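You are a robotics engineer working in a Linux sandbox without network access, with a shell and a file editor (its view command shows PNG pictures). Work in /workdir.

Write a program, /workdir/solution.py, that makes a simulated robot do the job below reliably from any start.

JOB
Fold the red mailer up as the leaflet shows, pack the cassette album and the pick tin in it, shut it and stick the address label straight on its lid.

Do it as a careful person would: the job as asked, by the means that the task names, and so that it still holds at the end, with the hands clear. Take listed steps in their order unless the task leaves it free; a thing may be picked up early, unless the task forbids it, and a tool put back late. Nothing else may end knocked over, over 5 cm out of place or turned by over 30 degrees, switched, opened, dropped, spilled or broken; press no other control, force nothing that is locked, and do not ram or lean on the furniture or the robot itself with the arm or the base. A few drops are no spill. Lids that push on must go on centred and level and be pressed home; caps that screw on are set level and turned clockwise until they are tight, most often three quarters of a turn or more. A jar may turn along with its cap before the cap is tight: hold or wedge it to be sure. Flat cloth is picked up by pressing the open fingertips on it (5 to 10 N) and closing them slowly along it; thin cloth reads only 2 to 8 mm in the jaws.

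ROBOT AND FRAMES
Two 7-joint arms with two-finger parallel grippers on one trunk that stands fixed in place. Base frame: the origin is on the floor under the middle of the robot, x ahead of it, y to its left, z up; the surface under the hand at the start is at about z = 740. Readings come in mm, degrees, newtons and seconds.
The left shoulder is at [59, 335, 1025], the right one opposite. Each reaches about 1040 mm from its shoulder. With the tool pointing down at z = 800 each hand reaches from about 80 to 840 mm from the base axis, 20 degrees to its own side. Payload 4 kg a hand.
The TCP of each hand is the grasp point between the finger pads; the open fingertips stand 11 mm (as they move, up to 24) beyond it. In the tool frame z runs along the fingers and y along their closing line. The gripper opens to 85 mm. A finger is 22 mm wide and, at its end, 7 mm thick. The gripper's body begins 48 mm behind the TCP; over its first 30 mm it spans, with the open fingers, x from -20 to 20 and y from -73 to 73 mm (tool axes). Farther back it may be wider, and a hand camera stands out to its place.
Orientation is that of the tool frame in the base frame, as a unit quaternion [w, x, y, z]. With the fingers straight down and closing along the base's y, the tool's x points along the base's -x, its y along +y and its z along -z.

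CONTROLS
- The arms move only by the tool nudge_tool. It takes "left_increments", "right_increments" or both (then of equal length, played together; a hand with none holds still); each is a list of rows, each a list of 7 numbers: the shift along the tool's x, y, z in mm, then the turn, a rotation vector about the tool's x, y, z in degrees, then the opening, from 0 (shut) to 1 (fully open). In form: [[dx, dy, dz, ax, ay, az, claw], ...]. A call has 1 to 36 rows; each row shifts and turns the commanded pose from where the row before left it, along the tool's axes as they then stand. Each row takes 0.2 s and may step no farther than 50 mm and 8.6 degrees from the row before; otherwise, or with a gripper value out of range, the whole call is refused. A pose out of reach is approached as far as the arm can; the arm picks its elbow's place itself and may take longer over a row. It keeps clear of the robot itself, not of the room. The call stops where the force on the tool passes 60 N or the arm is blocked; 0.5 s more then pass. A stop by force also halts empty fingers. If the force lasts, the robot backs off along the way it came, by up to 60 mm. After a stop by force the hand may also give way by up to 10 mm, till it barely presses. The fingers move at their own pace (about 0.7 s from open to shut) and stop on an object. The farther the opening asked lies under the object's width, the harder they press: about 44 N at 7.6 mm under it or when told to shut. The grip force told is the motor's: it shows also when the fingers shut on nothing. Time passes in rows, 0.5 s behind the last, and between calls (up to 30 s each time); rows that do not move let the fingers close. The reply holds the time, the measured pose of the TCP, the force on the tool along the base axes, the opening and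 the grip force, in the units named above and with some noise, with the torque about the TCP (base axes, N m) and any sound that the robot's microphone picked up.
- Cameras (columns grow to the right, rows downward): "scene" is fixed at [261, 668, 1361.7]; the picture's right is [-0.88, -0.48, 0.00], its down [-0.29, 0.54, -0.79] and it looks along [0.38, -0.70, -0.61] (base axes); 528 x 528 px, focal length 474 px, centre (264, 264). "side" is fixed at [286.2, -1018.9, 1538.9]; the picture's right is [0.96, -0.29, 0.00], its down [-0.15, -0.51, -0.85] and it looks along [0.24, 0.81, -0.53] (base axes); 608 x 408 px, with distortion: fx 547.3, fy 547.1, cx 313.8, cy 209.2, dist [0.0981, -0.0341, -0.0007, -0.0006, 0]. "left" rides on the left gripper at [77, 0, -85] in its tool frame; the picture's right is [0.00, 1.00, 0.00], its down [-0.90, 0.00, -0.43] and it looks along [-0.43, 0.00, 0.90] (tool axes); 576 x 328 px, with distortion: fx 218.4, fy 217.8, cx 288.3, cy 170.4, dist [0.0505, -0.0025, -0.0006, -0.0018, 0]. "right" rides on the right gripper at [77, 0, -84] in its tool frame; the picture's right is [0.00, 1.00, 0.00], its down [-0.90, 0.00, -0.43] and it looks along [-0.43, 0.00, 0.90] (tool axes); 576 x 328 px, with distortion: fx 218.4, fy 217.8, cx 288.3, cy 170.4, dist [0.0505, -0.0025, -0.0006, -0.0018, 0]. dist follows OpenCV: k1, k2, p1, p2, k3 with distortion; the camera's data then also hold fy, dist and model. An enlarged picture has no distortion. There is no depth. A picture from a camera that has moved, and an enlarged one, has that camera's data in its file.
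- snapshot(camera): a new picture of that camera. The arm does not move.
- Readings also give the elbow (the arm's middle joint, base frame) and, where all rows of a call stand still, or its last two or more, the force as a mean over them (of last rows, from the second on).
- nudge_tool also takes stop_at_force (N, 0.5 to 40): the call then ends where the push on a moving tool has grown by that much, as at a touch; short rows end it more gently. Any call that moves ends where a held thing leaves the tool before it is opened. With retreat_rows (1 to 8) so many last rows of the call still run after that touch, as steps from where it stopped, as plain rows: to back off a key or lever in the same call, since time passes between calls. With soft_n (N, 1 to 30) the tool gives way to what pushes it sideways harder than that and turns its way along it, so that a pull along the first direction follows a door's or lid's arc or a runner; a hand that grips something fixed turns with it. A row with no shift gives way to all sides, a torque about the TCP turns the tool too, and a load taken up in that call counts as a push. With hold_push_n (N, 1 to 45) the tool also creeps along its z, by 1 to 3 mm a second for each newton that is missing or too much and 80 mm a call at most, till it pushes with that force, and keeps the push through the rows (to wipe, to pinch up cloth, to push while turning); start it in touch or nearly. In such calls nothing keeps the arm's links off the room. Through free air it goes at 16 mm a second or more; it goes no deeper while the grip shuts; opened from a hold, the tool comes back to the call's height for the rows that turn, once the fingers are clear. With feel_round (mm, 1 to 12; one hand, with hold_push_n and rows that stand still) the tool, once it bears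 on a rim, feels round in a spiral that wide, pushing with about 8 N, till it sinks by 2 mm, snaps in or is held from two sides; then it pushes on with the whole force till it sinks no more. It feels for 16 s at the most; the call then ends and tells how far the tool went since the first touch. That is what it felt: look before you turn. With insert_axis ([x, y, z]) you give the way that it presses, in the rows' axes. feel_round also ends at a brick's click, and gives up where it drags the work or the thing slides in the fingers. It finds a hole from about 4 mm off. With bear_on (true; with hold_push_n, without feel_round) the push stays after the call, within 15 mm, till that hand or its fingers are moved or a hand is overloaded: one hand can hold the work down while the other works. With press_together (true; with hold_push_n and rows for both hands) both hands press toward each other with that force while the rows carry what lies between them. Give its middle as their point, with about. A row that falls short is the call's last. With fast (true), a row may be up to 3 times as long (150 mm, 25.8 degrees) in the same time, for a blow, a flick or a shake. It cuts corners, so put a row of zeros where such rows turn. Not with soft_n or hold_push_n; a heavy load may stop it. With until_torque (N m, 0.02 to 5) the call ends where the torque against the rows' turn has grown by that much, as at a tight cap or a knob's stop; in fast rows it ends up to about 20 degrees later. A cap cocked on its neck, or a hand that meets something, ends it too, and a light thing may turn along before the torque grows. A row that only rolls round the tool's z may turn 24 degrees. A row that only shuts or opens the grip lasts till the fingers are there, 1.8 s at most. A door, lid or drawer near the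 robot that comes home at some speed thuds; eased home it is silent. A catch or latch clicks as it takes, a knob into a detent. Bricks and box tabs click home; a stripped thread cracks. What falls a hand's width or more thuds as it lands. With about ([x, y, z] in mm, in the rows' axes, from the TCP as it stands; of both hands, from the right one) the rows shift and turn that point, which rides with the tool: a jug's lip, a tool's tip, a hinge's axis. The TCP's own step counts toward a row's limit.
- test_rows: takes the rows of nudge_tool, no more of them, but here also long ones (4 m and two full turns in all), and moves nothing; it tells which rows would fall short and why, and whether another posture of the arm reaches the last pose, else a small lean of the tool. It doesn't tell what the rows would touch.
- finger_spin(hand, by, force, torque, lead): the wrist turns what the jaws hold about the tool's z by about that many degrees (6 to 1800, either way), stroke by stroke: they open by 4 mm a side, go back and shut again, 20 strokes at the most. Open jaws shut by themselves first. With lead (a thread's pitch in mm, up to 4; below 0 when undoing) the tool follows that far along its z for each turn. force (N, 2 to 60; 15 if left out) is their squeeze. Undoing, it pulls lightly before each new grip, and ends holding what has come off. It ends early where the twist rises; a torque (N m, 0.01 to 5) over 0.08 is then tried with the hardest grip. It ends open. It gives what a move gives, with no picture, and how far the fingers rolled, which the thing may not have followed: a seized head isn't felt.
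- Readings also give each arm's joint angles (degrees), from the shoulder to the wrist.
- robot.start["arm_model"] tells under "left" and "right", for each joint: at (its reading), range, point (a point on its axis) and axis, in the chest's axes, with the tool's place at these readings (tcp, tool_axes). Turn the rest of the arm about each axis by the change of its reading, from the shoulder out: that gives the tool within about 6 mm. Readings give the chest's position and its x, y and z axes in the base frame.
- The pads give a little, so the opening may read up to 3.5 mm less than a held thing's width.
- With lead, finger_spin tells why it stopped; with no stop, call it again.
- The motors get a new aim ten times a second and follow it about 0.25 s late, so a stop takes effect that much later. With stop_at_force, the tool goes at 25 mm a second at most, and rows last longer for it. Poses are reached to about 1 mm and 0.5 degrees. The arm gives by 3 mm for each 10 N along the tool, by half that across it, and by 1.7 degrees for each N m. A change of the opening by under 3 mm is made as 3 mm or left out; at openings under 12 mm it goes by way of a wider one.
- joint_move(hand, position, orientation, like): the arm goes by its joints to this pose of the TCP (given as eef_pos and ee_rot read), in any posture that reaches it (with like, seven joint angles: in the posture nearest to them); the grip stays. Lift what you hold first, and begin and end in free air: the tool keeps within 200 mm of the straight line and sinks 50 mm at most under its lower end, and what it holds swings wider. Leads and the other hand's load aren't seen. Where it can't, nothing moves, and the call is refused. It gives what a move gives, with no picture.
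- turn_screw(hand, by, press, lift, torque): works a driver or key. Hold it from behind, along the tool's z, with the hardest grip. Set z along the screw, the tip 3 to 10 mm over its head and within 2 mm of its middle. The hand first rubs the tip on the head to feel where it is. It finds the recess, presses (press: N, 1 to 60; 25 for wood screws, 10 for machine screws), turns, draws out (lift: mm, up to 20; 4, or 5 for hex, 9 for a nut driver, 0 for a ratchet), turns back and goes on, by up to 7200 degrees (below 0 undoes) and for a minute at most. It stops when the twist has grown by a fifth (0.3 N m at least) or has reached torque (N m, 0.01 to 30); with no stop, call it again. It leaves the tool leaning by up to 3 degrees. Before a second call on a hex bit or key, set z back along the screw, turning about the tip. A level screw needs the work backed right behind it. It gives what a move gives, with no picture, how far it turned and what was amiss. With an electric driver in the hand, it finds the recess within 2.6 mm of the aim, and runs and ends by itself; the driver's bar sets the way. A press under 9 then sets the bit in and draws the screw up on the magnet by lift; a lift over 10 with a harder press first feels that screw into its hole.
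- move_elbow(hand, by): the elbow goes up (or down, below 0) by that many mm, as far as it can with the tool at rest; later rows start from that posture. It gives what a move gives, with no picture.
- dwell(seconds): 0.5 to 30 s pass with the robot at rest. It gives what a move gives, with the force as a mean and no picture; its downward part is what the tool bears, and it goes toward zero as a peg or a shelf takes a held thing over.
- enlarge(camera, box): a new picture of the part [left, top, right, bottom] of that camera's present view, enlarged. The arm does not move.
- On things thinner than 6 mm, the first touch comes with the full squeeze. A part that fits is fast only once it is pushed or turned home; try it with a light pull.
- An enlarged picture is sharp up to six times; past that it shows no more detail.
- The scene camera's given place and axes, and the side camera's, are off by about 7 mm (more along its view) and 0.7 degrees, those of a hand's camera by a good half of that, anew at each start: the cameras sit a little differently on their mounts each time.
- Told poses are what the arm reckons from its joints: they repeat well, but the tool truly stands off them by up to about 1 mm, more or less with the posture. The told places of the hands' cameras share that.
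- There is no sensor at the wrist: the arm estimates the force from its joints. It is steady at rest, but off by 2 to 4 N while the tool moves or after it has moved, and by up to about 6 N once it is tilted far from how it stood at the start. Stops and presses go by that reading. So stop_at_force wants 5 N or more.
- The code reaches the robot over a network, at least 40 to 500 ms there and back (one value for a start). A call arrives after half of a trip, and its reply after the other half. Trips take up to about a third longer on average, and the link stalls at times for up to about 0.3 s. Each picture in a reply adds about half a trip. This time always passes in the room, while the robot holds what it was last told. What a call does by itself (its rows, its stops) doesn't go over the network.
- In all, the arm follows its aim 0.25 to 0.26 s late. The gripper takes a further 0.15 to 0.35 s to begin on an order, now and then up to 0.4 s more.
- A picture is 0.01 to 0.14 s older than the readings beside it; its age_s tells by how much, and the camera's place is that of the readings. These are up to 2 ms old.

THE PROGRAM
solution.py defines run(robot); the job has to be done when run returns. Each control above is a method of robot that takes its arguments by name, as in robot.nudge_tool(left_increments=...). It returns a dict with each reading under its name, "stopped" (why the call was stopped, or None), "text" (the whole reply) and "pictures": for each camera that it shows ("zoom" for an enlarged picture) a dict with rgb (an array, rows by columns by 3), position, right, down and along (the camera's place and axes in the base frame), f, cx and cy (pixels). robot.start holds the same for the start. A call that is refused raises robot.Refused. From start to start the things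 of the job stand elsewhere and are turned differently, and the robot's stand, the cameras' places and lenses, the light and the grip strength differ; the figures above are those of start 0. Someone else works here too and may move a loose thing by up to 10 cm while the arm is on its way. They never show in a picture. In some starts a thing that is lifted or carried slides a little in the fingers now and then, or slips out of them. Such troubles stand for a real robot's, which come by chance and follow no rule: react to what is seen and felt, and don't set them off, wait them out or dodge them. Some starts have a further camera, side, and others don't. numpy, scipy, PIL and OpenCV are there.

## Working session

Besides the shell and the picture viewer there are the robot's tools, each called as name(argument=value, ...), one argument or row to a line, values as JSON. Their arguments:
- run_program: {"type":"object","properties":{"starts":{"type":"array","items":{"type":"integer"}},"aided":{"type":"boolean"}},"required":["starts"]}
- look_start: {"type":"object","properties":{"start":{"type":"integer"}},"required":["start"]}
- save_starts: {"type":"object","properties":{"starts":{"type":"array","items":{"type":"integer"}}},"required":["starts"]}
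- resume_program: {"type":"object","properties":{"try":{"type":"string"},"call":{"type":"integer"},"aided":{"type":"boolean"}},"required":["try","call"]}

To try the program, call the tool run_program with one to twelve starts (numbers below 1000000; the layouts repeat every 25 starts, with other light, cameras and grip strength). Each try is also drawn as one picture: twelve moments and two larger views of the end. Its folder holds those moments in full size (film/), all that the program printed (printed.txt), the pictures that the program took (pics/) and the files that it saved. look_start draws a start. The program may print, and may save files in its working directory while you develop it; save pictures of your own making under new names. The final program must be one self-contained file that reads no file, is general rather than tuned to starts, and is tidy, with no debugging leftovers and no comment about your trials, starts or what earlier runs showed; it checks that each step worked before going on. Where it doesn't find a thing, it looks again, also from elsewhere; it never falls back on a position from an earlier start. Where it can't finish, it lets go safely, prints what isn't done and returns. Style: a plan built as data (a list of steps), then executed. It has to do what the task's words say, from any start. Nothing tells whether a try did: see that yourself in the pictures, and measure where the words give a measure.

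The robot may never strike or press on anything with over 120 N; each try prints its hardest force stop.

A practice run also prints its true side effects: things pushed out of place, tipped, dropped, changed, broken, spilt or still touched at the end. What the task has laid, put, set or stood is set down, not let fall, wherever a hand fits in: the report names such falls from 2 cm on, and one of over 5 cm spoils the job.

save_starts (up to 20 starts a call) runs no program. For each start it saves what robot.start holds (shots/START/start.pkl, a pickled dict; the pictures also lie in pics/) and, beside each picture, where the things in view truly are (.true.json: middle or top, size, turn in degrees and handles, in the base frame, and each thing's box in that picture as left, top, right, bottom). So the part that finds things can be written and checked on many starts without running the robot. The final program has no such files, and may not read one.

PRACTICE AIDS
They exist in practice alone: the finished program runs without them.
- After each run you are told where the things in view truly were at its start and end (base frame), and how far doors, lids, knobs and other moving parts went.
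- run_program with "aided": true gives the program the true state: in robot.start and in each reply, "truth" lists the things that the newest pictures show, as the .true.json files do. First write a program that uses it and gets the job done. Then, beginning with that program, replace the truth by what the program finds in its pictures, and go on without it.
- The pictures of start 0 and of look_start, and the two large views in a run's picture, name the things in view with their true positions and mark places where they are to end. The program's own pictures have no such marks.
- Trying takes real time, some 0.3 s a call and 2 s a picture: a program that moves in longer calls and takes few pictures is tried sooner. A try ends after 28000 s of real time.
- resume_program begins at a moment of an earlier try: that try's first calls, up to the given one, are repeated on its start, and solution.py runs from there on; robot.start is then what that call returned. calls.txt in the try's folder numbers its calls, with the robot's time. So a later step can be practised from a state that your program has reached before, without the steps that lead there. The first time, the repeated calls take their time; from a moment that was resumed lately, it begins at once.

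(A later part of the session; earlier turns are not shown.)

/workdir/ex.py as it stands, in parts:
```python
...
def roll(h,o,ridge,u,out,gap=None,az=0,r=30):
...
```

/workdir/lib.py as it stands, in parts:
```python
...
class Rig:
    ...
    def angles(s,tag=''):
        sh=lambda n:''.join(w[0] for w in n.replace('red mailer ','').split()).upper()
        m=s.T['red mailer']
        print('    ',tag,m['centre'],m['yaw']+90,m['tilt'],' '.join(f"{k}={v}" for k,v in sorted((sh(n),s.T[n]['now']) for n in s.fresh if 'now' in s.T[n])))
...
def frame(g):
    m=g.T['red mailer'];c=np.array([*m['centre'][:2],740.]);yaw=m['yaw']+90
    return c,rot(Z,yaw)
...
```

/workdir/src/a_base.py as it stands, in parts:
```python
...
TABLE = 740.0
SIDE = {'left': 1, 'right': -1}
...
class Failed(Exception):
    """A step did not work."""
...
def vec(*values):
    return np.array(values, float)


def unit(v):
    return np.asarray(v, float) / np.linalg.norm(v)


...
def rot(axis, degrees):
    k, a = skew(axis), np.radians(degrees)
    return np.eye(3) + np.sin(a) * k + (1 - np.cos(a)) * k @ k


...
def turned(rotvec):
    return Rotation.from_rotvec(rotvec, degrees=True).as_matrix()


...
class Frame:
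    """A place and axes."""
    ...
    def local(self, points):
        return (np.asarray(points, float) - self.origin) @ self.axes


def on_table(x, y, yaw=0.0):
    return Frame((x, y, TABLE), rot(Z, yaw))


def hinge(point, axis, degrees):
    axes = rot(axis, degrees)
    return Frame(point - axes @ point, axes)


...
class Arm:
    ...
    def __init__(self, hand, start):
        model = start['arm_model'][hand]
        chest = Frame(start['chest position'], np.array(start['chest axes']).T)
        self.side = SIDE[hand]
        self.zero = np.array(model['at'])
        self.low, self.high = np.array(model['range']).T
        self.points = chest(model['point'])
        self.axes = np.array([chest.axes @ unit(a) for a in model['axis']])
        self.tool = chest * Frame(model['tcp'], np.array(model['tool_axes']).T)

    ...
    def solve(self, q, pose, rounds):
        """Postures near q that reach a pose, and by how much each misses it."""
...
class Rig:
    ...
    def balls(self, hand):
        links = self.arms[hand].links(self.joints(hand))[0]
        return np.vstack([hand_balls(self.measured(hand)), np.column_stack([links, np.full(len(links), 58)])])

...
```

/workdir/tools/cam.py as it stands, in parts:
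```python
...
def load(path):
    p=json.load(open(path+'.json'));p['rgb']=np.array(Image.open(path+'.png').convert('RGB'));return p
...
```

View /workdir/view/sheet.png

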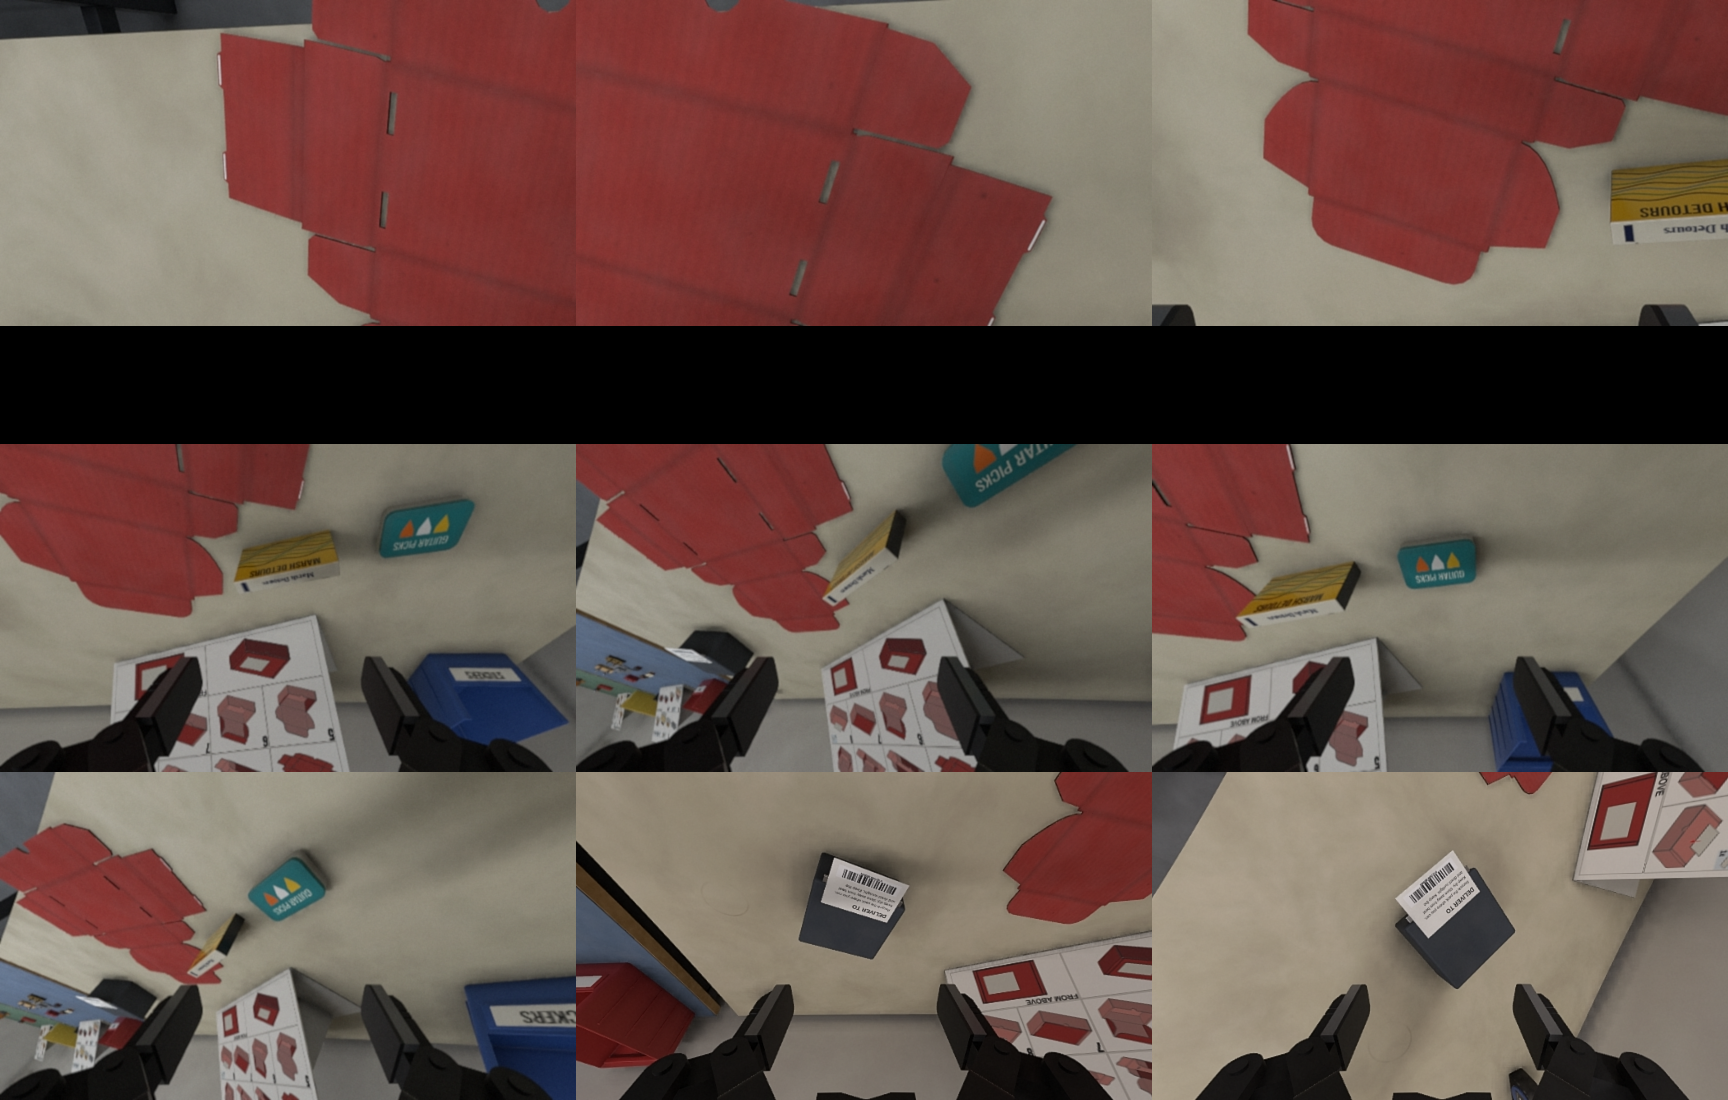

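```bash
cd /workdir && cat > src/b_see.py <<'E'
from a_base import *


# ---------------------------------------------------------------------------------------------
# Shapes of the things
# ---------------------------------------------------------------------------------------------

def mirrored(half):
    return half + [(u, -v) for u, v in half[::-1]]


def mailer_panels():
    """Name: parent, a point on the crease, its axis and the outline, all in the flat blank."""
    panels = {
        'floor': (None, None, None, mirrored([(-54, 88), (54, 88)])),
        'front': ('floor', (-54, 0), Y, mirrored([(-54, 85), (-104, 85), (-104, 10.5), (-96.5, 7.5)])),
        'back': ('floor', (54, 0), -Y, mirrored([(54, 85), (105, 85)])),
        'lid': ('back', (105, 0), -Y, mirrored([(105, 76), (209, 76)])),
        'flap': ('lid', (209, 0), -Y, mirrored([(209, 70.5), (235, 70.5), (247, 65), (253, 52)])),
    }
    sides = (
        ('front ear', 'front', 85, [(-56, 85), (-56, 129.5), (-60.5, 133.5), (-86, 133.5), (-100, 109), (-102, 85)]),
        ('back ear', 'back', 85, [(57, 85), (57, 129.5), (61.5, 133.5), (87.5, 133.5), (101.5, 109), (103, 85)]),
        ('wing', 'lid', 77, [(106, 76), (112, 93), (128, 109), (151, 117), (188, 117), (201, 76)]),
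        ('outer', 'floor', 88.5, [(-55.5, 88), (-55.5, 139.5), (55.5, 139.5), (55.5, 88)]),
        ('ridge', '{} outer', 139.5, [(-51.5, 139.5), (-51.5, 146), (51.5, 146), (51.5, 139.5)]),
        ('inner', '{} ridge', 146, [(-51.5, 146), (-47.5, 193), (47.5, 193), (51.5, 146)]),
    )
    for side, s in SIDE.items():
        for name, parent, crease, outline in sides:
            panels[f'{side} {name}'] = (parent.format(side), (0, s * crease), s * X, [(u, s * v) for u, v in outline])
    return panels


PANELS = mailer_panels()


def fold(angles):
    """Where each panel of the flat blank has gone, with the creases at these angles."""
    frames = {}
    for name, (parent, point, axis, _) in PANELS.items():
        frames[name] = frames[parent] * hinge(vec(*point, 1.5), axis, angles.get(name, 0)) if parent else Frame()
    return frames


def rectangle(length, width, corner=0.0):
    arc = np.radians([0, 30, 60, 90] if corner else [0])
    quarter = [(length / 2 - corner + corner * np.cos(a), width / 2 - corner + corner * np.sin(a)) for a in arc]
    return mirrored(quarter + [(-u, v) for u, v in quarter[::-1]])


def dotted(outline, spacing=4.0):
    corners = np.array(outline, float)
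    points = []
    for a, b in zip(corners, np.roll(corners, -1, 0)):
        n = max(1, int(round(np.linalg.norm(b - a) / spacing)))
        points += [a + (b - a) * k / n for k in range(n)]
    return np.column_stack([points, np.zeros(len(points))])


def place(state):
    return on_table(state['x'], state['y'], state['yaw'])


class Shape:
    """Flat faces of one colour.  A state (a dict of numbers) says where they are."""

    def __init__(self, colour, outlines, frames, thickness=0.0):
        self.colour, self.frames, self.thickness = colour, frames, thickness
        self.loops = [dotted(outline) for outline in outlines]
        self.starts = np.cumsum([0] + [len(loop) for loop in self.loops])
        self.next = np.concatenate([np.roll(np.arange(a, b), -1) for a, b in zip(self.starts, self.starts[1:])])

    def faces(self, state):
        """Points round the faces, and the faces' normals there."""
        frames = self.frames(state)
        return (np.vstack([f(loop) for f, loop in zip(frames, self.loops)]),
                np.repeat([f.axes[:, 2] for f in frames], np.diff(self.starts), 0))

    def pixels(self, faces, view, fix=None):
        points, normals = faces
        facing = np.sign(np.sum((view.frame.origin - points) * normals, 1, keepdims=True))
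        return view.project(points + normals * facing * self.thickness / 2, fix)

    def draw(self, pixels, size, scale=1.0):
        mask = np.zeros(size, np.uint8)
        for loop in np.split(pixels, self.starts[1:-1]):
            loop = loop[np.isfinite(loop[:, 0])]
            if len(loop) > 2:
                cv2.fillPoly(mask, [np.round(((loop + 0.5) * scale - 0.5) * 8).astype(np.int32)], 1, shift=3)
        return mask


def flat_shape(colour, outline, frame):
    return Shape(colour, [outline], lambda state: [place(state) * frame])


MAILER = Shape('red', [panel[3] for panel in PANELS.values()],
               lambda state: [place(state) * f * Frame(1.5 * Z) for f in fold(state).values()], 3.0)
CASSETTE_STANDING = flat_shape('yellow', rectangle(69, 109), Frame((-8.5, 0, 34.5), rot(Y, -90)))
CASSETTE_LYING = flat_shape('yellow', rectangle(69, 109), Frame(17 * Z))
TIN = flat_shape('teal', rectangle(53, 83, 9), Frame(20 * Z))
LABEL = Shape('white', [rectangle(60, 90)], lambda state: [place(state) * Frame(state['z'] * Z)])


# ---------------------------------------------------------------------------------------------
# Pictures
# ---------------------------------------------------------------------------------------------

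class Camera:
    """What is learnt of a camera: how it really sits (shift and turn) and the table's colour in it."""

    def __init__(self, on_hand):
        self.fix = np.zeros(6)
        self.doubt = np.repeat([4.0, 0.5] if on_hand else [8.0, 0.8], 3)
        self.table = None


class View:
    """One picture, free of distortion, and which of its pixels the robot may hide."""

    COARSE = 0.5

    def __init__(self, camera, picture, balls):
        self.camera = camera
        self.focal = vec(picture['f'], picture.get('fy', picture['f']))
        self.centre = vec(picture['cx'], picture['cy']) - 0.5
        axes = np.column_stack([picture[key] for key in ('right', 'down', 'along')])
        self.frame = Frame(picture['position'], Rotation.from_matrix(axes).as_matrix())
        rgb = np.ascontiguousarray(picture['rgb'][..., :3], np.float32)
        self.size = rgb.shape[:2]
        inside = np.ones(self.size, np.float32)
        if 'dist' in picture:
            matrix = np.array([[self.focal[0], 0, self.centre[0]], [0, self.focal[1], self.centre[1]], [0, 0, 1]])
            rgb, inside = (cv2.undistort(image, matrix, np.array(picture['dist'], float)) for image in (rgb, inside))
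        self.rgb = cv2.GaussianBlur(rgb, (0, 0), 0.6) + 3
        self.inside = cv2.erode(inside, np.ones((5, 5)), borderValue=0) > 0.99
        self.hidden = self.covered(balls)
        if camera.table is None:
            camera.table = self.table_colour()
        self.rgb /= camera.table
        self.redness, self.blueness = (np.log(self.rgb[..., k] / self.rgb[..., 1]) for k in (0, 2))
        self.table = (np.hypot(self.redness, self.blueness) < 0.09) & (self.rgb[..., 1] > 0.4)
        self.trusted = self.inside & (self.table | ~self.hidden)
        self.paints = {}

    def project(self, points, fix=None):
        fix = self.camera.fix if fix is None else fix
        seen = (self.frame.local(points) - fix[:3]) @ turned(fix[3:])
        depth = np.where(seen[..., 2:] > 12, seen[..., 2:], np.nan)
        return seen[..., :2] / depth * self.focal + self.centre

    def sample(self, image, pixels):
        pixels = np.nan_to_num(pixels, nan=-9).astype(np.float32)
        flat = pixels.reshape(len(pixels), -1, 2)
        values = cv2.remap(image.astype(np.float32), flat[..., 0], flat[..., 1], cv2.INTER_LINEAR)
        return values.reshape(pixels.shape[:-1] + image.shape[2:])

    def covered(self, balls):
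        rows, columns = np.mgrid[1.5:self.size[0]:4, 1.5:self.size[1]:4]
        rays = np.dstack([(np.dstack([columns, rows]) - self.centre) / self.focal, np.ones_like(rows)])
        centres = self.frame.local(balls[:, :3])
        distance = np.linalg.norm(centres, axis=1)
        radius = balls[:, 3] + 0.015 * distance
        along = rays / np.linalg.norm(rays, axis=2, keepdims=True) @ centres.T
        hit = (along > 0) & (distance ** 2 - along ** 2 < radius ** 2) & (distance > 1.3 * radius)
        return cv2.resize(hit.any(2).astype(np.float32), self.size[::-1]) > 0.1

    def table_colour(self):
        grid = np.dstack([*np.mgrid[560:880:10, -450:450:10], np.full((32, 90), TABLE)])
        pixels = self.project(grid)
        colours = self.sample(self.rgb, pixels)[self.sample(self.inside & ~self.hidden, pixels) > 0.9]
        plain = colours[colours.max(1) < 1.6 * colours.min(1)]
        if len(plain) < 100:
            raise Failed('the table is not in view')
        return np.median(plain[plain[:, 1] >= np.median(plain[:, 1])], 0)

    def paint(self, colour):
        """The pixels of a colour, a picture that fades evenly at its border, and a coarse map of votes."""
        if colour not in self.paints:
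            red, green, blue = self.rgb.transpose(2, 0, 1)
            if colour == 'red':
                mask, level = (self.redness > 0.42) & (self.blueness > -0.25) & (red - green > 0.06), red - green
            elif colour == 'teal':
                mask, level = (self.redness < -0.55) & (self.blueness < 0.55) & (green - red > 0.1), green - red
            elif colour == 'yellow':
                mask, level = (self.blueness < -0.6) & (self.redness < 0.42) & (green - blue > 0.1), green - blue
            else:
                mask, level = (self.blueness > 0.08) & (np.abs(self.redness) < 0.2) & (blue > 0.85), blue
            if colour != 'red':
                mask = hulls(mask)
            votes = np.where(mask & self.inside, 1.0, -1.0 * self.trusted).astype(np.float32)
            self.paints[colour] = mask, level, cv2.resize(votes, None, fx=self.COARSE, fy=self.COARSE,
                                                          interpolation=cv2.INTER_AREA)
        return self.paints[colour]


def hulls(mask):
    """Fills out the blobs of a mask over the print on them."""
    mask = cv2.morphologyEx(mask.astype(np.uint8), cv2.MORPH_OPEN, np.ones((2, 2), np.uint8))
    mask = cv2.morphologyEx(mask, cv2.MORPH_CLOSE, np.ones((5, 5), np.uint8))
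    for contour in cv2.findContours(mask, cv2.RETR_EXTERNAL, cv2.CHAIN_APPROX_SIMPLE)[0]:
        cv2.fillConvexPoly(mask, cv2.convexHull(contour), 1)
    return mask > 0


# ---------------------------------------------------------------------------------------------
# Fitting shapes to pictures
# ---------------------------------------------------------------------------------------------

def agreement(shape, state, views):
    """Coarse pixels of the shape's colour inside its outline, less those of other colours."""
    faces, total = shape.faces(state), 0.0
    for view in views:
        votes = view.paint(shape.colour)[2]
        total += float(np.sum(votes * shape.draw(shape.pixels(faces, view), votes.shape, view.COARSE)))
    return total


def climb(shape, state, views, doubts, sizes=(1.0, 0.5, 0.25)):
    """Changes one number after the other, within about its doubt, while the agreement grows."""
    start, state = state, dict(state)

    def merit(trial):
        return agreement(shape, trial, views) - 6 * sum(((trial[k] - start[k]) / d) ** 2 for k, d in doubts.items())

    best = merit(state)
    for size in sizes:
        for _ in range(4):
            before = best
            for key, doubt in doubts.items():
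                for step in (size * doubt, -size * doubt):
                    trial = {**state, key: state[key] + step}
                    score = merit(trial)
                    if score > best:
                        best, state = score, trial
                        break
            if best == before:
                break
    return state


def border(shape, faces, view, reach):
    """Compares a shape's outline with a picture.

    Returns the outline's points that should be seen, their outward directions, and how many
    pixels farther out the colour really ends (nan where it does not within reach).
    """
    pixels = shape.pixels(faces, view)
    drawn = shape.draw(pixels, view.size)
    along = pixels[shape.next] - pixels
    with np.errstate(invalid='ignore', divide='ignore'):
        normal = along[:, ::-1] * [1, -1] / np.linalg.norm(along, axis=1, keepdims=True)
    middle = pixels + along / 2
    beside = view.sample(drawn, middle[:, None] + normal[:, None] * vec(-3.5, -2, 2, 3.5)[:, None])
    balance = beside[:, :2].mean(1) - beside[:, 2:].mean(1)
    normal *= np.sign(balance)[:, None]
    index = np.flatnonzero((np.abs(balance) > 0.9) & (view.sample(view.trusted, middle + 3 * normal) > 0.9))
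    if not len(index):
        return index, np.zeros((0, 2)), np.zeros(0)
    offsets = np.arange(-reach - 3, reach + 4)
    line = middle[index, None] + normal[index, None] * offsets[:, None]
    mask, level, _ = view.paint(shape.colour)
    painted, trusted = view.sample(mask, line) > 0.5, view.sample(view.trusted, line) > 0.5
    ends = painted[:, 1:-5] & painted[:, 2:-4] & ~painted[:, 3:-3] & ~painted[:, 4:-2] & trusted[:, 5:-1]
    nearest = np.argmin(np.where(ends, np.abs(offsets[2:-4] + 0.5), 1e9), 1)
    rows = np.arange(len(index))
    profile = view.sample(level, line)[rows[:, None], nearest[:, None] + np.arange(6)]
    high, low = profile[:, :3].max(1, keepdims=True), profile[:, 3:].min(1, keepdims=True)
    share = np.clip((profile - low) / np.maximum(high - low, 1e-3), 0, 1)
    falling = np.maximum.accumulate(share[:, ::-1], 1)[:, ::-1]
    miss = offsets[nearest] - 0.5 + falling.sum(1)
    return index, normal[index], np.where(ends[rows, nearest], miss, np.nan)


class Fit(namedtuple('Fit', 'state spread match count')):
    """A state, how unsure its numbers are, the share of the outline that fits, and its length."""


def refine(shape, state, views, doubts, expected=None, calibrate=False, reaches=(10, 8, 6, 4, 3, 3)):
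    """Lays a shape's outline on the border of its colour; may also find how the cameras really sit."""
    state, expected, keys = dict(state), expected or state, list(doubts)
    cameras = list({id(view.camera): view.camera for view in views}.values()) if calibrate else []
    prior = np.concatenate([[doubts[k] for k in keys]] + [camera.doubt for camera in cameras]) ** -2.0
    for reach in reaches:
        faces = shape.faces(state)
        nudged = [shape.faces({**state, key: state[key] + 0.1}) for key in keys]
        away = np.concatenate([[state[k] - expected[k] for k in keys]] + [camera.fix for camera in cameras])
        normal, pull, misses = np.diag(prior), -prior * away, []
        for view in views:
            index, outward, miss = border(shape, faces, view, reach)
            misses.append(miss)
            moved = [shape.pixels(f, view) for f in nudged]
            base = shape.pixels(faces, view)
            for camera in cameras:
                moved += [shape.pixels(faces, view, camera.fix + 0.1 * e) if camera is view.camera else base
                          for e in np.eye(6)]
            change = (np.array(moved) - base) / 0.1
            slope = np.nan_to_num(np.sum((change[:, index] + change[:, shape.next[index]]) / 2 * outward, 2).T)
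            miss = np.nan_to_num(miss, nan=1e3)
            weight = 0.25 * np.maximum(0, 1 - (miss / (reach + 0.5)) ** 2) ** 2 / (1 + (miss / (reach / 3)) ** 2)
            normal = normal + slope.T @ (slope * weight[:, None])
            pull = pull + slope.T @ (weight * miss)
        step = np.linalg.solve(normal, pull)
        for key, change in zip(keys, step):
            state[key] += change
        for camera, change in zip(cameras, step[len(keys):].reshape(-1, 6)):
            camera.fix = camera.fix + change
    misses = np.nan_to_num(np.concatenate(misses), nan=9)
    spread = dict(zip(keys, np.sqrt(np.diag(np.linalg.inv(normal)))))
    return Fit(state, spread, float(np.mean(np.abs(misses) < 2)) if len(misses) else 0.0, len(misses))


def track(shape, expected, views, doubts):
    """Finds a shape near where it is expected."""
    return refine(shape, climb(shape, expected, views, doubts), views, doubts, expected)


def search(shape, known, views, turns, doubts):
    """Finds a shape anywhere on the table."""
    xs, ys = np.mgrid[400:1000:5, -650:650:5].astype(float)
    points = shape.faces({**known, 'x': 0, 'y': 0, 'yaw': 0})[0]
    middle, size = points.mean(0), np.ptp(points, axis=0)
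    grid = np.dstack([xs, ys, np.full_like(xs, middle[2])])
    votes = 0
    for view in views:
        pixels = view.project(grid)
        mask = view.paint(shape.colour)[0]
        votes = votes + view.sample(np.where(mask, 1.0, -1.0 * view.trusted), pixels)
    votes = cv2.GaussianBlur(np.maximum(votes, 0), (0, 0), max(1.5, size[:2].min() / 20))
    guesses = []
    for _ in range(3):
        peak = np.unravel_index(np.argmax(votes), votes.shape)
        for yaw in turns:
            x, y, _ = grid[peak] - rot(Z, yaw) @ middle
            guesses.append({**known, 'x': x, 'y': y, 'yaw': yaw})
        votes[np.hypot(xs - xs[peak], ys - ys[peak]) < size.max() * 0.7] = 0
    guesses.sort(key=lambda guess: -agreement(shape, guess, views))
    wide = {'x': size.max() / 10, 'y': size.max() / 10, 'yaw': 10}
    fits = [refine(shape, climb(shape, guess, views, wide), views, {**wide, **doubts}) for guess in guesses[:3]]
    return max(fits, key=lambda fit: agreement(shape, fit.state, views))


def table_edge(views):
    """The x of the table's near edge, as a line over y: its slope and its x at y = 0."""
    xs, ys = np.mgrid[400:640:1, -400:400:8].astype(float)
    found = []
    for view in views:
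        pixels = view.project(np.dstack([xs, ys, np.full_like(xs, TABLE)]))
        table = view.sample(view.table, pixels) > 0.5
        free = view.sample(view.trusted & ~view.paint('red')[0], pixels) > 0.9
        level = view.sample(view.rgb[..., 2], pixels)
        for j in range(xs.shape[1]):
            runs = np.convolve(table[:, j], np.ones(25), 'valid') == 25
            i = int(np.argmax(runs))
            if runs[i] and i > 12 and free[i - 12:i + 12, j].all() and level[i - 8, j] < 0.8 * level[i + 6, j]:
                profile = level[i - 8:i + 7, j]
                share = np.clip((profile - profile[:6].min()) / (profile[-1] - profile[:6].min()), 0, 1)
                found.append((ys[0, j], xs[i + 6, 0] + 0.5 - share.sum()))
    if len(found) < 20:
        raise Failed("the table's edge is not in view")
    y, x = np.array(found).T
    line = vec(0, np.median(x))
    for limit in (12, 5, 2.5):
        near = np.abs(x - np.polyval(line, y)) < limit
        line = np.polyfit(y[near], x[near], 1)
    return line
E
cat > tools/vt.py <<'E'
import sys,time,pickle;sys.path[:0]=['/workdir/src']
from b_see import *
from PIL import Image
np.set_printoptions(precision=2,suppress=True,linewidth=150)
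def overlay(shape,state,v,base=None):
    im=np.clip(v.rgb*v.camera.table,0,255).astype(np.uint8).copy() if base is None else base
    if base is None: im[~v.trusted]=im[~v.trusted]//2+np.array([0,0,70],np.uint8)
    f=shape.faces(state);px=shape.pixels(f,v);idx,n,miss=border(shape,f,v,4)
    for lp in np.split(px,shape.starts[1:-1]):
        lp=lp[np.isfinite(lp[:,0])]
        if len(lp)>2: cv2.polylines(im,[np.round(lp*8).astype(np.int32)],True,(255,255,255),1,cv2.LINE_AA,3)
    for i,m in zip(idx,miss):
        cv2.circle(im,tuple(np.round((px[i]+px[shape.next[i]])/2).astype(int)),1,(0,255,0) if abs(m)<2 else (255,0,255),-1)
    return im
def sheet(ims,cols=3,w=576,h=328,name='sheet'):
    W=Image.new('RGB',(cols*w,-(-len(ims)//cols)*h))
    for j,i in enumerate(ims):
        i=Image.fromarray(i);i.thumbnail((w,h));W.paste(i,(j%cols*w,j//cols*h))
    W.save(f'/workdir/view/{name}.png')
def show(f): return ' '.join(f'{k}={v:.1f}' for k,v in f.state.items() if k in f.spread)+f' m={f.match:.2f} n={f.count}'
if __name__=='__main__':
  for s in map(int,sys.argv[1:]):
    S,T=pickle.load(open(f'/workdir/runs/068_start{s}/shots.pkl','rb'))
    C={k:Camera(k in SIDE) for k in('left','right','scene','side')}
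    t=time.time()
    for d in S: d['v']=View(C[d['cam']],d['pic'],d['balls'])
    V=lambda *tags:[d['v'] for d in S if d['tag'] in tags]
    tr=lambda n:(T[n]['centre'],T[n]['yaw']+90)
    print(s,'views',round(time.time()-t,1),[c.table.round().tolist() for c in C.values()]);t=time.time()
    f=search(MAILER,{},V('home','fixed'),range(-60,61,15),{});print('  rough',show(f),tr('red mailer'),round(time.time()-t,1));t=time.time()
    P=dict(x=20,y=20,yaw=5)
    f=refine(MAILER,f.state,V('blank','fixed','home'),P,calibrate=True,reaches=(12,8,6,4,3,3,2,2));print('  cal',show(f),round(time.time()-t,1),*[c.fix for c in C.values()],sep=' ')
    print('  single',[ [round(refine(MAILER,f.state,[v],P).state[k]-f.state[k],1) for k in('x','y','yaw')] for v in V('blank','fixed','zoom')])
    print('  edge',table_edge(V('home')),table_edge(V('blank')))
    ims=[overlay(MAILER,f.state,v) for v in V('home','fixed','blank')]
    for n,sh,kn,ex in(('cassette album',CASSETTE_STANDING,{},{}),('pick tin',TIN,{},{}),('address label',LABEL,dict(z=75.5),dict(z=3))):
        t=time.time();g=search(sh,kn,V('home','fixed','blank'),range(-75,90,30),ex);h=track(sh,g.state,V(n),dict(x=10,y=10,yaw=8,**ex))
        print('  ',n,show(g),'|',show(h),tr(n),round(time.time()-t,1))
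        ims+=[overlay(sh,h.state,V(n)[0])]
    ims+=[overlay(MAILER,f.state,v) for v in V('zoom')]
  sheet(ims,4,480,274)
E
python3 tools/vt.py 5 18 14 6
```

```text
5 views 0.3 [[164.0, 151.0, 130.0], [166.0, 161.0, 142.0], [177.0, 166.0, 144.0], [179.0, 169.0, 148.0]]
  rough x=633.9 y=-168.4 yaw=14.1 m=0.52 n=1205 ([637.0, -169.0, 741.0], 14.0) 0.4
  cal x=636.7 y=-168.1 yaw=14.0 m=0.98 n=3114 0.2 [ 1.06 -0.89  2.19 -0.19 -0.2  -0.2 ] [-2.23 -1.98 -0.68 -0.4   0.1   0.32] [-0.84 -1.08  1.11 -0.18 -0.41  0.13] [-5.25 -1.12  2.6  -0.14 -0.52 -0.04]
  single [[np.float64(0.0), np.float64(0.0), np.float64(-0.0)], [np.float64(0.1), np.float64(-0.0), np.float64(0.0)], [np.float64(0.0), np.float64(-0.0), np.float64(-0.1)], [np.float64(-0.1), np.float64(-1.8), np.float64(-0.0)], [np.float64(-0.6), np.float64(0.5), np.float64(-0.2)], [np.float64(0.1), np.float64(-0.1), np.float64(-0.0)], [np.float64(0.3), np.float64(-0.2), np.float64(0.0)], [np.float64(0.3), np.float64(-0.3), np.float64(0.0)], [np.float64(0.3), np.float64(0.2), np.float64(-0.0)], [np.float64(-0.1), np.float64(-0.2), np.float64(0.1)], [np.float64(-0.0), np.float64(0.0), np.float64(0.0)]]
  edge [ -0.  528.5] [ -0.   529.53]
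   cassette album x=852.8 y=137.2 yaw=37.7 m=0.80 n=566 | x=859.0 y=138.9 yaw=37.5 m=0.49 n=85 ([853.0, 137.0, 774.0], 39.0) 0.2
   pick tin x=596.9 y=173.9 yaw=-5.4 m=0.86 n=409 | x=596.1 y=177.7 yaw=-6.3 m=0.93 n=124 ([598.0, 176.0, 750.0], -6.0) 0.2
   address label z=75.2 x=944.7 y=-13.3 yaw=-2.2 m=0.04 n=602 | z=75.2 x=944.7 y=-13.3 yaw=-2.2 m=0.00 n=72 ([745.0, -376.0, 816.0], -19.0) 0.2
18 views 0.2 [[172.0, 157.0, 122.0], [137.0, 125.0, 97.0], [154.0, 143.0, 112.0], [154.0, 142.0, 111.0]]
  rough x=625.0 y=-26.8 yaw=16.2 m=0.80 n=1191 ([626.0, -30.0, 741.0], 16.0) 0.4
  cal x=625.7 y=-30.4 yaw=16.3 m=0.98 n=3133 0.2 [-1.64 -1.15  0.92 -0.18 -0.26 -0.23] [-2.59 -2.59 -2.9  -0.23  0.02  0.39] [-0.4  -0.1  -2.46  0.36  0.27 -0.46] [ 3.09 -1.15  1.86 -0.29 -0.31 -0.4 ]
  single [[np.float64(0.0), np.float64(0.1), np.float64(-0.0)], [np.float64(0.0), np.float64(0.1), np.float64(-0.0)], [np.float64(-0.2), np.float64(0.6), np.float64(-0.1)], [np.float64(-0.2), np.float64(-1.0), np.float64(-0.0)], [np.float64(-2.4), np.float64(1.1), np.float64(-0.6)], [np.float64(0.2), np.float64(-0.5), np.float64(-0.1)], [np.float64(0.0), np.float64(0.7), np.float64(-0.0)], [np.float64(-0.2), np.float64(0.2), np.float64(0.0)], [np.float64(0.4), np.float64(-0.4), np.float64(-0.0)], [np.float64(0.4), np.float64(-0.3), np.float64(-0.1)], [np.float64(-0.1), np.float64(-0.5), np.float64(-0.0)]]
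  edge [ -0.   478.72] [  0.   480.44]
   cassette album x=405.5 y=-650.5 yaw=20.0 m=0.00 n=4 | x=405.5 y=-650.5 yaw=20.0 m=0.00 n=0 ([781.0, 236.0, 774.0], -20.0) 0.2
   pick tin x=542.1 y=290.0 yaw=-11.4 m=0.89 n=380 | x=541.0 y=293.9 yaw=-11.4 m=0.97 n=124 ([542.0, 293.0, 750.0], -11.0) 0.2
   address label z=75.3 x=972.9 y=-44.7 yaw=4.9 m=0.04 n=599 | z=75.3 x=972.9 y=-44.7 yaw=4.9 m=0.00 n=72 ([571.0, -350.0, 816.0], 14.0) 0.2
14 views 0.2 [[147.0, 131.0, 101.0], [153.0, 132.0, 99.0], [144.0, 129.0, 99.0], [141.0, 133.0, 106.0]]
  rough x=609.8 y=-23.1 yaw=-24.4 m=0.67 n=1257 ([613.0, -23.0, 741.0], -25.0) 0.4
  cal x=613.6 y=-22.8 yaw=-24.7 m=0.98 n=3169 0.2 [ 3.05 -0.12 -0.76 -0.38 -0.14  0.29] [-3.23  0.71  4.7  -0.15 -0.15 -0.16] [ 5.57 -4.12 -3.79 -0.25  0.46  0.02] [1.65 1.73 1.86 0.19 0.02 0.24]
  single [[np.float64(0.0), np.float64(-0.0), np.float64(-0.0)], [np.float64(0.0), np.float64(-0.0), np.float64(0.0)], [np.float64(0.1), np.float64(0.1), np.float64(0.1)], [np.float64(-1.8), np.float64(-0.4), np.float64(0.6)], [np.float64(0.3), np.float64(0.7), np.float64(0.1)], [np.float64(0.7), np.float64(0.2), np.float64(0.3)], [np.float64(0.4), np.float64(0.4), np.float64(0.1)], [np.float64(-0.3), np.float64(-0.1), np.float64(0.1)], [np.float64(-0.0), np.float64(-0.0), np.float64(-0.1)], [np.float64(0.3), np.float64(-0.4), np.float64(-0.0)], [np.float64(0.1), np.float64(-0.3), np.float64(-0.1)]]
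  edge [  0.   479.32] [  0.   481.59]
   cassette album x=730.9 y=233.7 yaw=5.9 m=0.74 n=620 | x=730.1 y=236.1 yaw=7.7 m=0.69 n=169 ([729.0, 234.0, 774.0], 7.0) 0.2
   pick tin x=546.5 y=283.6 yaw=2.0 m=0.95 n=412 | x=544.3 y=288.8 yaw=1.9 m=0.95 n=124 ([545.0, 286.0, 750.0], 2.0) 0.2
   address label z=75.7 x=787.4 y=-245.4 yaw=-24.0 m=0.97 n=593 | z=76.0 x=788.0 y=-246.0 yaw=-24.0 m=0.99 n=148 ([788.0, -247.0, 816.0], -24.0) 0.2
6 views 0.2 [[153.0, 149.0, 133.0], [150.0, 139.0, 120.0], [180.0, 172.0, 151.0], [164.0, 150.0, 131.0]]
  rough x=624.6 y=-0.3 yaw=-12.4 m=0.79 n=1156 ([622.0, 0.0, 741.0], -13.0) 0.4
  cal x=623.4 y=-0.1 yaw=-12.7 m=0.98 n=3124 0.2 [ 3.11 -3.03  4.76 -0.4  -0.06 -0.01] [-0.59 -4.92 -6.72  0.12 -0.05  0.19] [ 2.41  0.77  7.77 -0.08 -0.14 -0.01] [-0.77 -1.71  6.57 -0.4  -0.1   0.11]
  single [[np.float64(0.1), np.float64(0.0), np.float64(-0.0)], [np.float64(0.0), np.float64(-0.1), np.float64(0.0)], [np.float64(0.2), np.float64(0.1), np.float64(0.1)], [np.float64(-1.4), np.float64(-0.8), np.float64(0.4)], [np.float64(-0.1), np.float64(0.9), np.float64(0.0)], [np.float64(0.6), np.float64(-0.1), np.float64(0.3)], [np.float64(0.1), np.float64(1.2), np.float64(0.1)], [np.float64(-1.2), np.float64(0.1), np.float64(0.1)], [np.float64(0.1), np.float64(-0.4), np.float64(-0.0)], [np.float64(0.7), np.float64(-0.2), np.float64(-0.1)], [np.float64(0.2), np.float64(-0.6), np.float64(-0.1)]]
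  edge [ -0.   530.02] [  0.   531.63]
   cassette album x=405.5 y=-647.8 yaw=15.0 m=0.00 n=0 | x=405.5 y=-647.8 yaw=15.0 m=0.00 n=0 ([755.0, 170.0, 774.0], 13.0) 0.2
   pick tin x=731.6 y=316.5 yaw=7.6 m=0.94 n=434 | x=731.7 y=319.0 yaw=8.1 m=1.00 n=124 ([731.0, 318.0, 750.0], 8.0) 0.2
   address label z=75.3 x=938.8 y=14.8 yaw=19.5 m=0.03 n=615 | z=75.3 x=938.8 y=14.8 yaw=19.5 m=0.00 n=68 ([770.0, -359.0, 816.0], -22.0) 0.2
```

View /workdir/view/sheet.png

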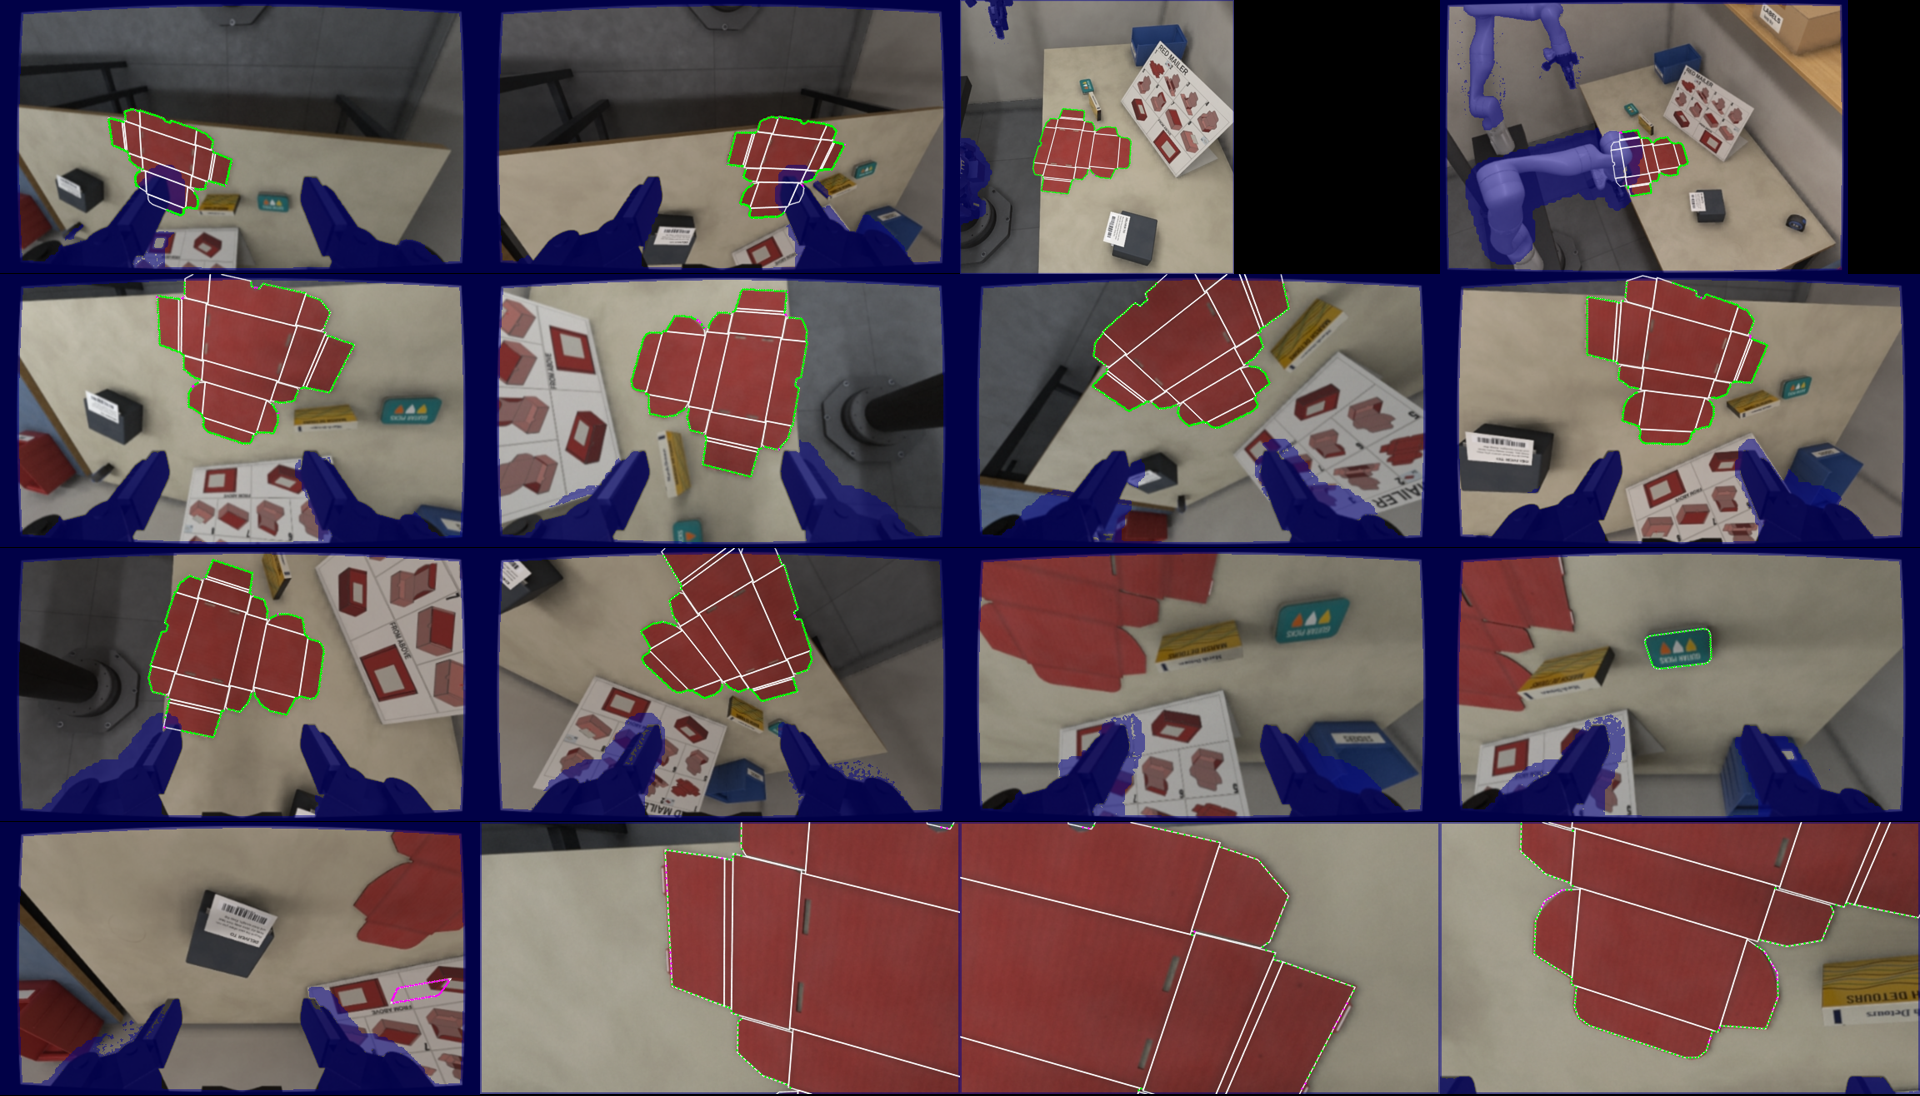

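```bash
cd /workdir && cat > /tmp/w.py <<'E'
import sys;sys.path[:0]=['/workdir/tools']
from vt import *
acc={}
for s in (5,6,14,18):
    S,T=pickle.load(open(f'/workdir/runs/068_start{s}/shots.pkl','rb'))
    C={k:Camera(k in SIDE) for k in('left','right','scene','side')}
    for d in S: d['v']=View(C[d['cam']],d['pic'],d['balls'])
    V=lambda *tags:[d['v'] for d in S if d['tag'] in tags]
    st=lambda n:dict(x=T[n]['centre'][0],y=T[n]['centre'][1],yaw=T[n]['yaw']+90,z=75.5)
    f=refine(MAILER,st('red mailer'),V('blank','fixed','home'),dict(x=20,y=20,yaw=5),calibrate=True,reaches=(12,8,6,4,3,3,2,2))
    F=MAILER.faces(f.state)
    for v in V('blank'):
        i,n,m=border(MAILER,F,v,4);px=MAILER.pixels(F,v)
        for k,mm,nn in zip(i,m,n):
            t=F[0][MAILER.next[k]]-F[0][k];o=unit(np.cross(t,Z));sc=abs((v.project(F[0][k]+o)-v.project(F[0][k]))@nn)
            acc.setdefault(k,[]).append(mm/sc)
    for n,sh in(('cassette album',CASSETTE_STANDING),('pick tin',TIN),('address label',LABEL)):
        out=[]
        for v in V(n)+V('home')[:1]:
            m=cv2.erode(sh.draw(sh.pixels(sh.faces(st(n)),v),v.size),np.ones((3,3)))>0
            m&=~v.hidden
            if m.sum()>10: out.append(np.r_[np.percentile(v.redness[m],[25,75]),np.percentile(v.blueness[m],[25,75]),np.percentile(v.rgb[m][:,2],[75])])
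        print(s,n,*out)
for n,a,b,loop in zip(PANELS,MAILER.starts,MAILER.starts[1:],MAILER.loops):
    if n.startswith('right'): continue
    ks=[k for k in range(a,b) if len(acc.get(k,[]))>8]
    print(n,' '.join(f'({loop[k-a,0]:.0f},{loop[k-a,1]:.0f}){np.nanmedian(acc[k]):+.1f}' for k in ks[::3 if 'wing' not in n else 2] if loop[k-a,1]>=0))
E
python3 /tmp/w.py
```

```text
5 cassette album [ 0.1   0.15 -0.78 -0.58  0.45] [-0.01  0.    0.01  0.03  1.22] [ 0.09  0.14 -0.72 -0.59  0.41]
5 pick tin [-0.94 -0.35  0.1   0.14  0.81] [-0.83 -0.34  0.1   0.14  0.88] [-0.79 -0.37  0.08  0.13  0.83]
5 address label [-0.04 -0.04  0.11  0.12  1.41] [-0.05 -0.04  0.11  0.12  1.57] [-0.05 -0.05  0.12  0.13  1.45]
6 cassette album [ 0.14  0.21 -0.85 -0.59  0.29] [ 0.09  0.14 -0.38 -0.29  0.51] [ 0.12  0.23 -1.17 -0.69  0.27]
6 pick tin [-0.98 -0.38  0.1   0.14  0.66] [-0.85 -0.35  0.11  0.15  0.79] [-0.85 -0.37  0.08  0.14  0.75]
6 address label [-0.04 -0.04  0.12  0.13  1.33] [-0.05 -0.04  0.12  0.13  1.52] [-0.04 -0.04  0.12  0.13  1.44]
14 cassette album [ 0.14  0.2  -1.09 -0.76  0.3 ] [ 0.11  0.16 -0.64 -0.47  0.48] [ 0.12  0.18 -1.1  -0.82  0.31]
14 pick tin [-0.98 -0.37  0.11  0.15  0.69] [-0.89 -0.36  0.11  0.15  0.75] [-0.84 -0.39  0.1   0.15  0.78]
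14 address label [-0.05 -0.04  0.13  0.15  1.46] [-0.05 -0.04  0.14  0.15  1.56] [-0.05 -0.04  0.14  0.16  1.48]
18 cassette album [ 0.12  0.18 -0.81 -0.6   0.27] [ 0.12  0.18 -0.84 -0.61  0.31] [ 0.1   0.18 -0.93 -0.73  0.28]
18 pick tin [-0.92 -0.35  0.12  0.15  0.74] [-0.84 -0.35  0.12  0.16  0.71] [-0.77 -0.37  0.11  0.15  0.8 ]
18 address label [-0.05 -0.04  0.14  0.15  1.56] [-0.05 -0.04  0.14  0.16  1.55] [-0.05 -0.04  0.15  0.16  1.65]
floor 
front (-104,85)-0.4 (-104,73)-0.2 (-104,61)-0.1 (-104,50)-0.1 (-104,38)-0.1 (-104,26)-0.1 (-104,14)-0.5 (-96,8)-1.5
back 
lid (201,76)+1.3
flap (209,70)+1.7 (222,70)+1.2 (235,70)+0.7 (247,65)-0.1 (252,55)-0.1 (253,44)-0.0 (253,32)-0.0 (253,20)+0.0 (253,8)-0.2
left front ear (-60,134)-0.2 (-73,134)-0.2 (-86,134)-0.2 (-92,123)+0.1 (-98,112)+0.0 (-101,101)+0.3 (-102,89)+0.3
left back ear (62,134)-0.1 (74,134)+0.3 (88,134)-0.8 (94,123)-0.6 (100,112)-0.9 (102,101)-0.9
left wing (111,90)-2.4 (115,96)-2.4 (120,101)-2.6 (125,106)-3.5 (132,110)-2.7 (140,113)-0.9 (147,116)-0.2 (155,117)+1.1 (163,117)+1.1 (172,117)+1.1 (180,117)+0.9 (188,117)-0.3 (190,110)+0.1 (193,102)+0.8 (195,95)+1.0 (197,87)+0.7 (200,80)+2.0
left outer (-56,136)-2.2 (56,140)-1.2
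left ridge (-52,143)-1.5
left inner (-52,146)-1.5 (-50,158)-0.7 (-50,170)-0.7 (-48,181)-0.5 (-48,193)+0.3 (-36,193)+1.5 (-24,193)+1.6 (-12,193)+0.3 (0,193)+0.4 (12,193)+0.1 (24,193)+1.5 (36,193)+1.4 (48,193)-0.4 (48,181)-0.2 (50,170)-0.4 (50,158)-0.6
```

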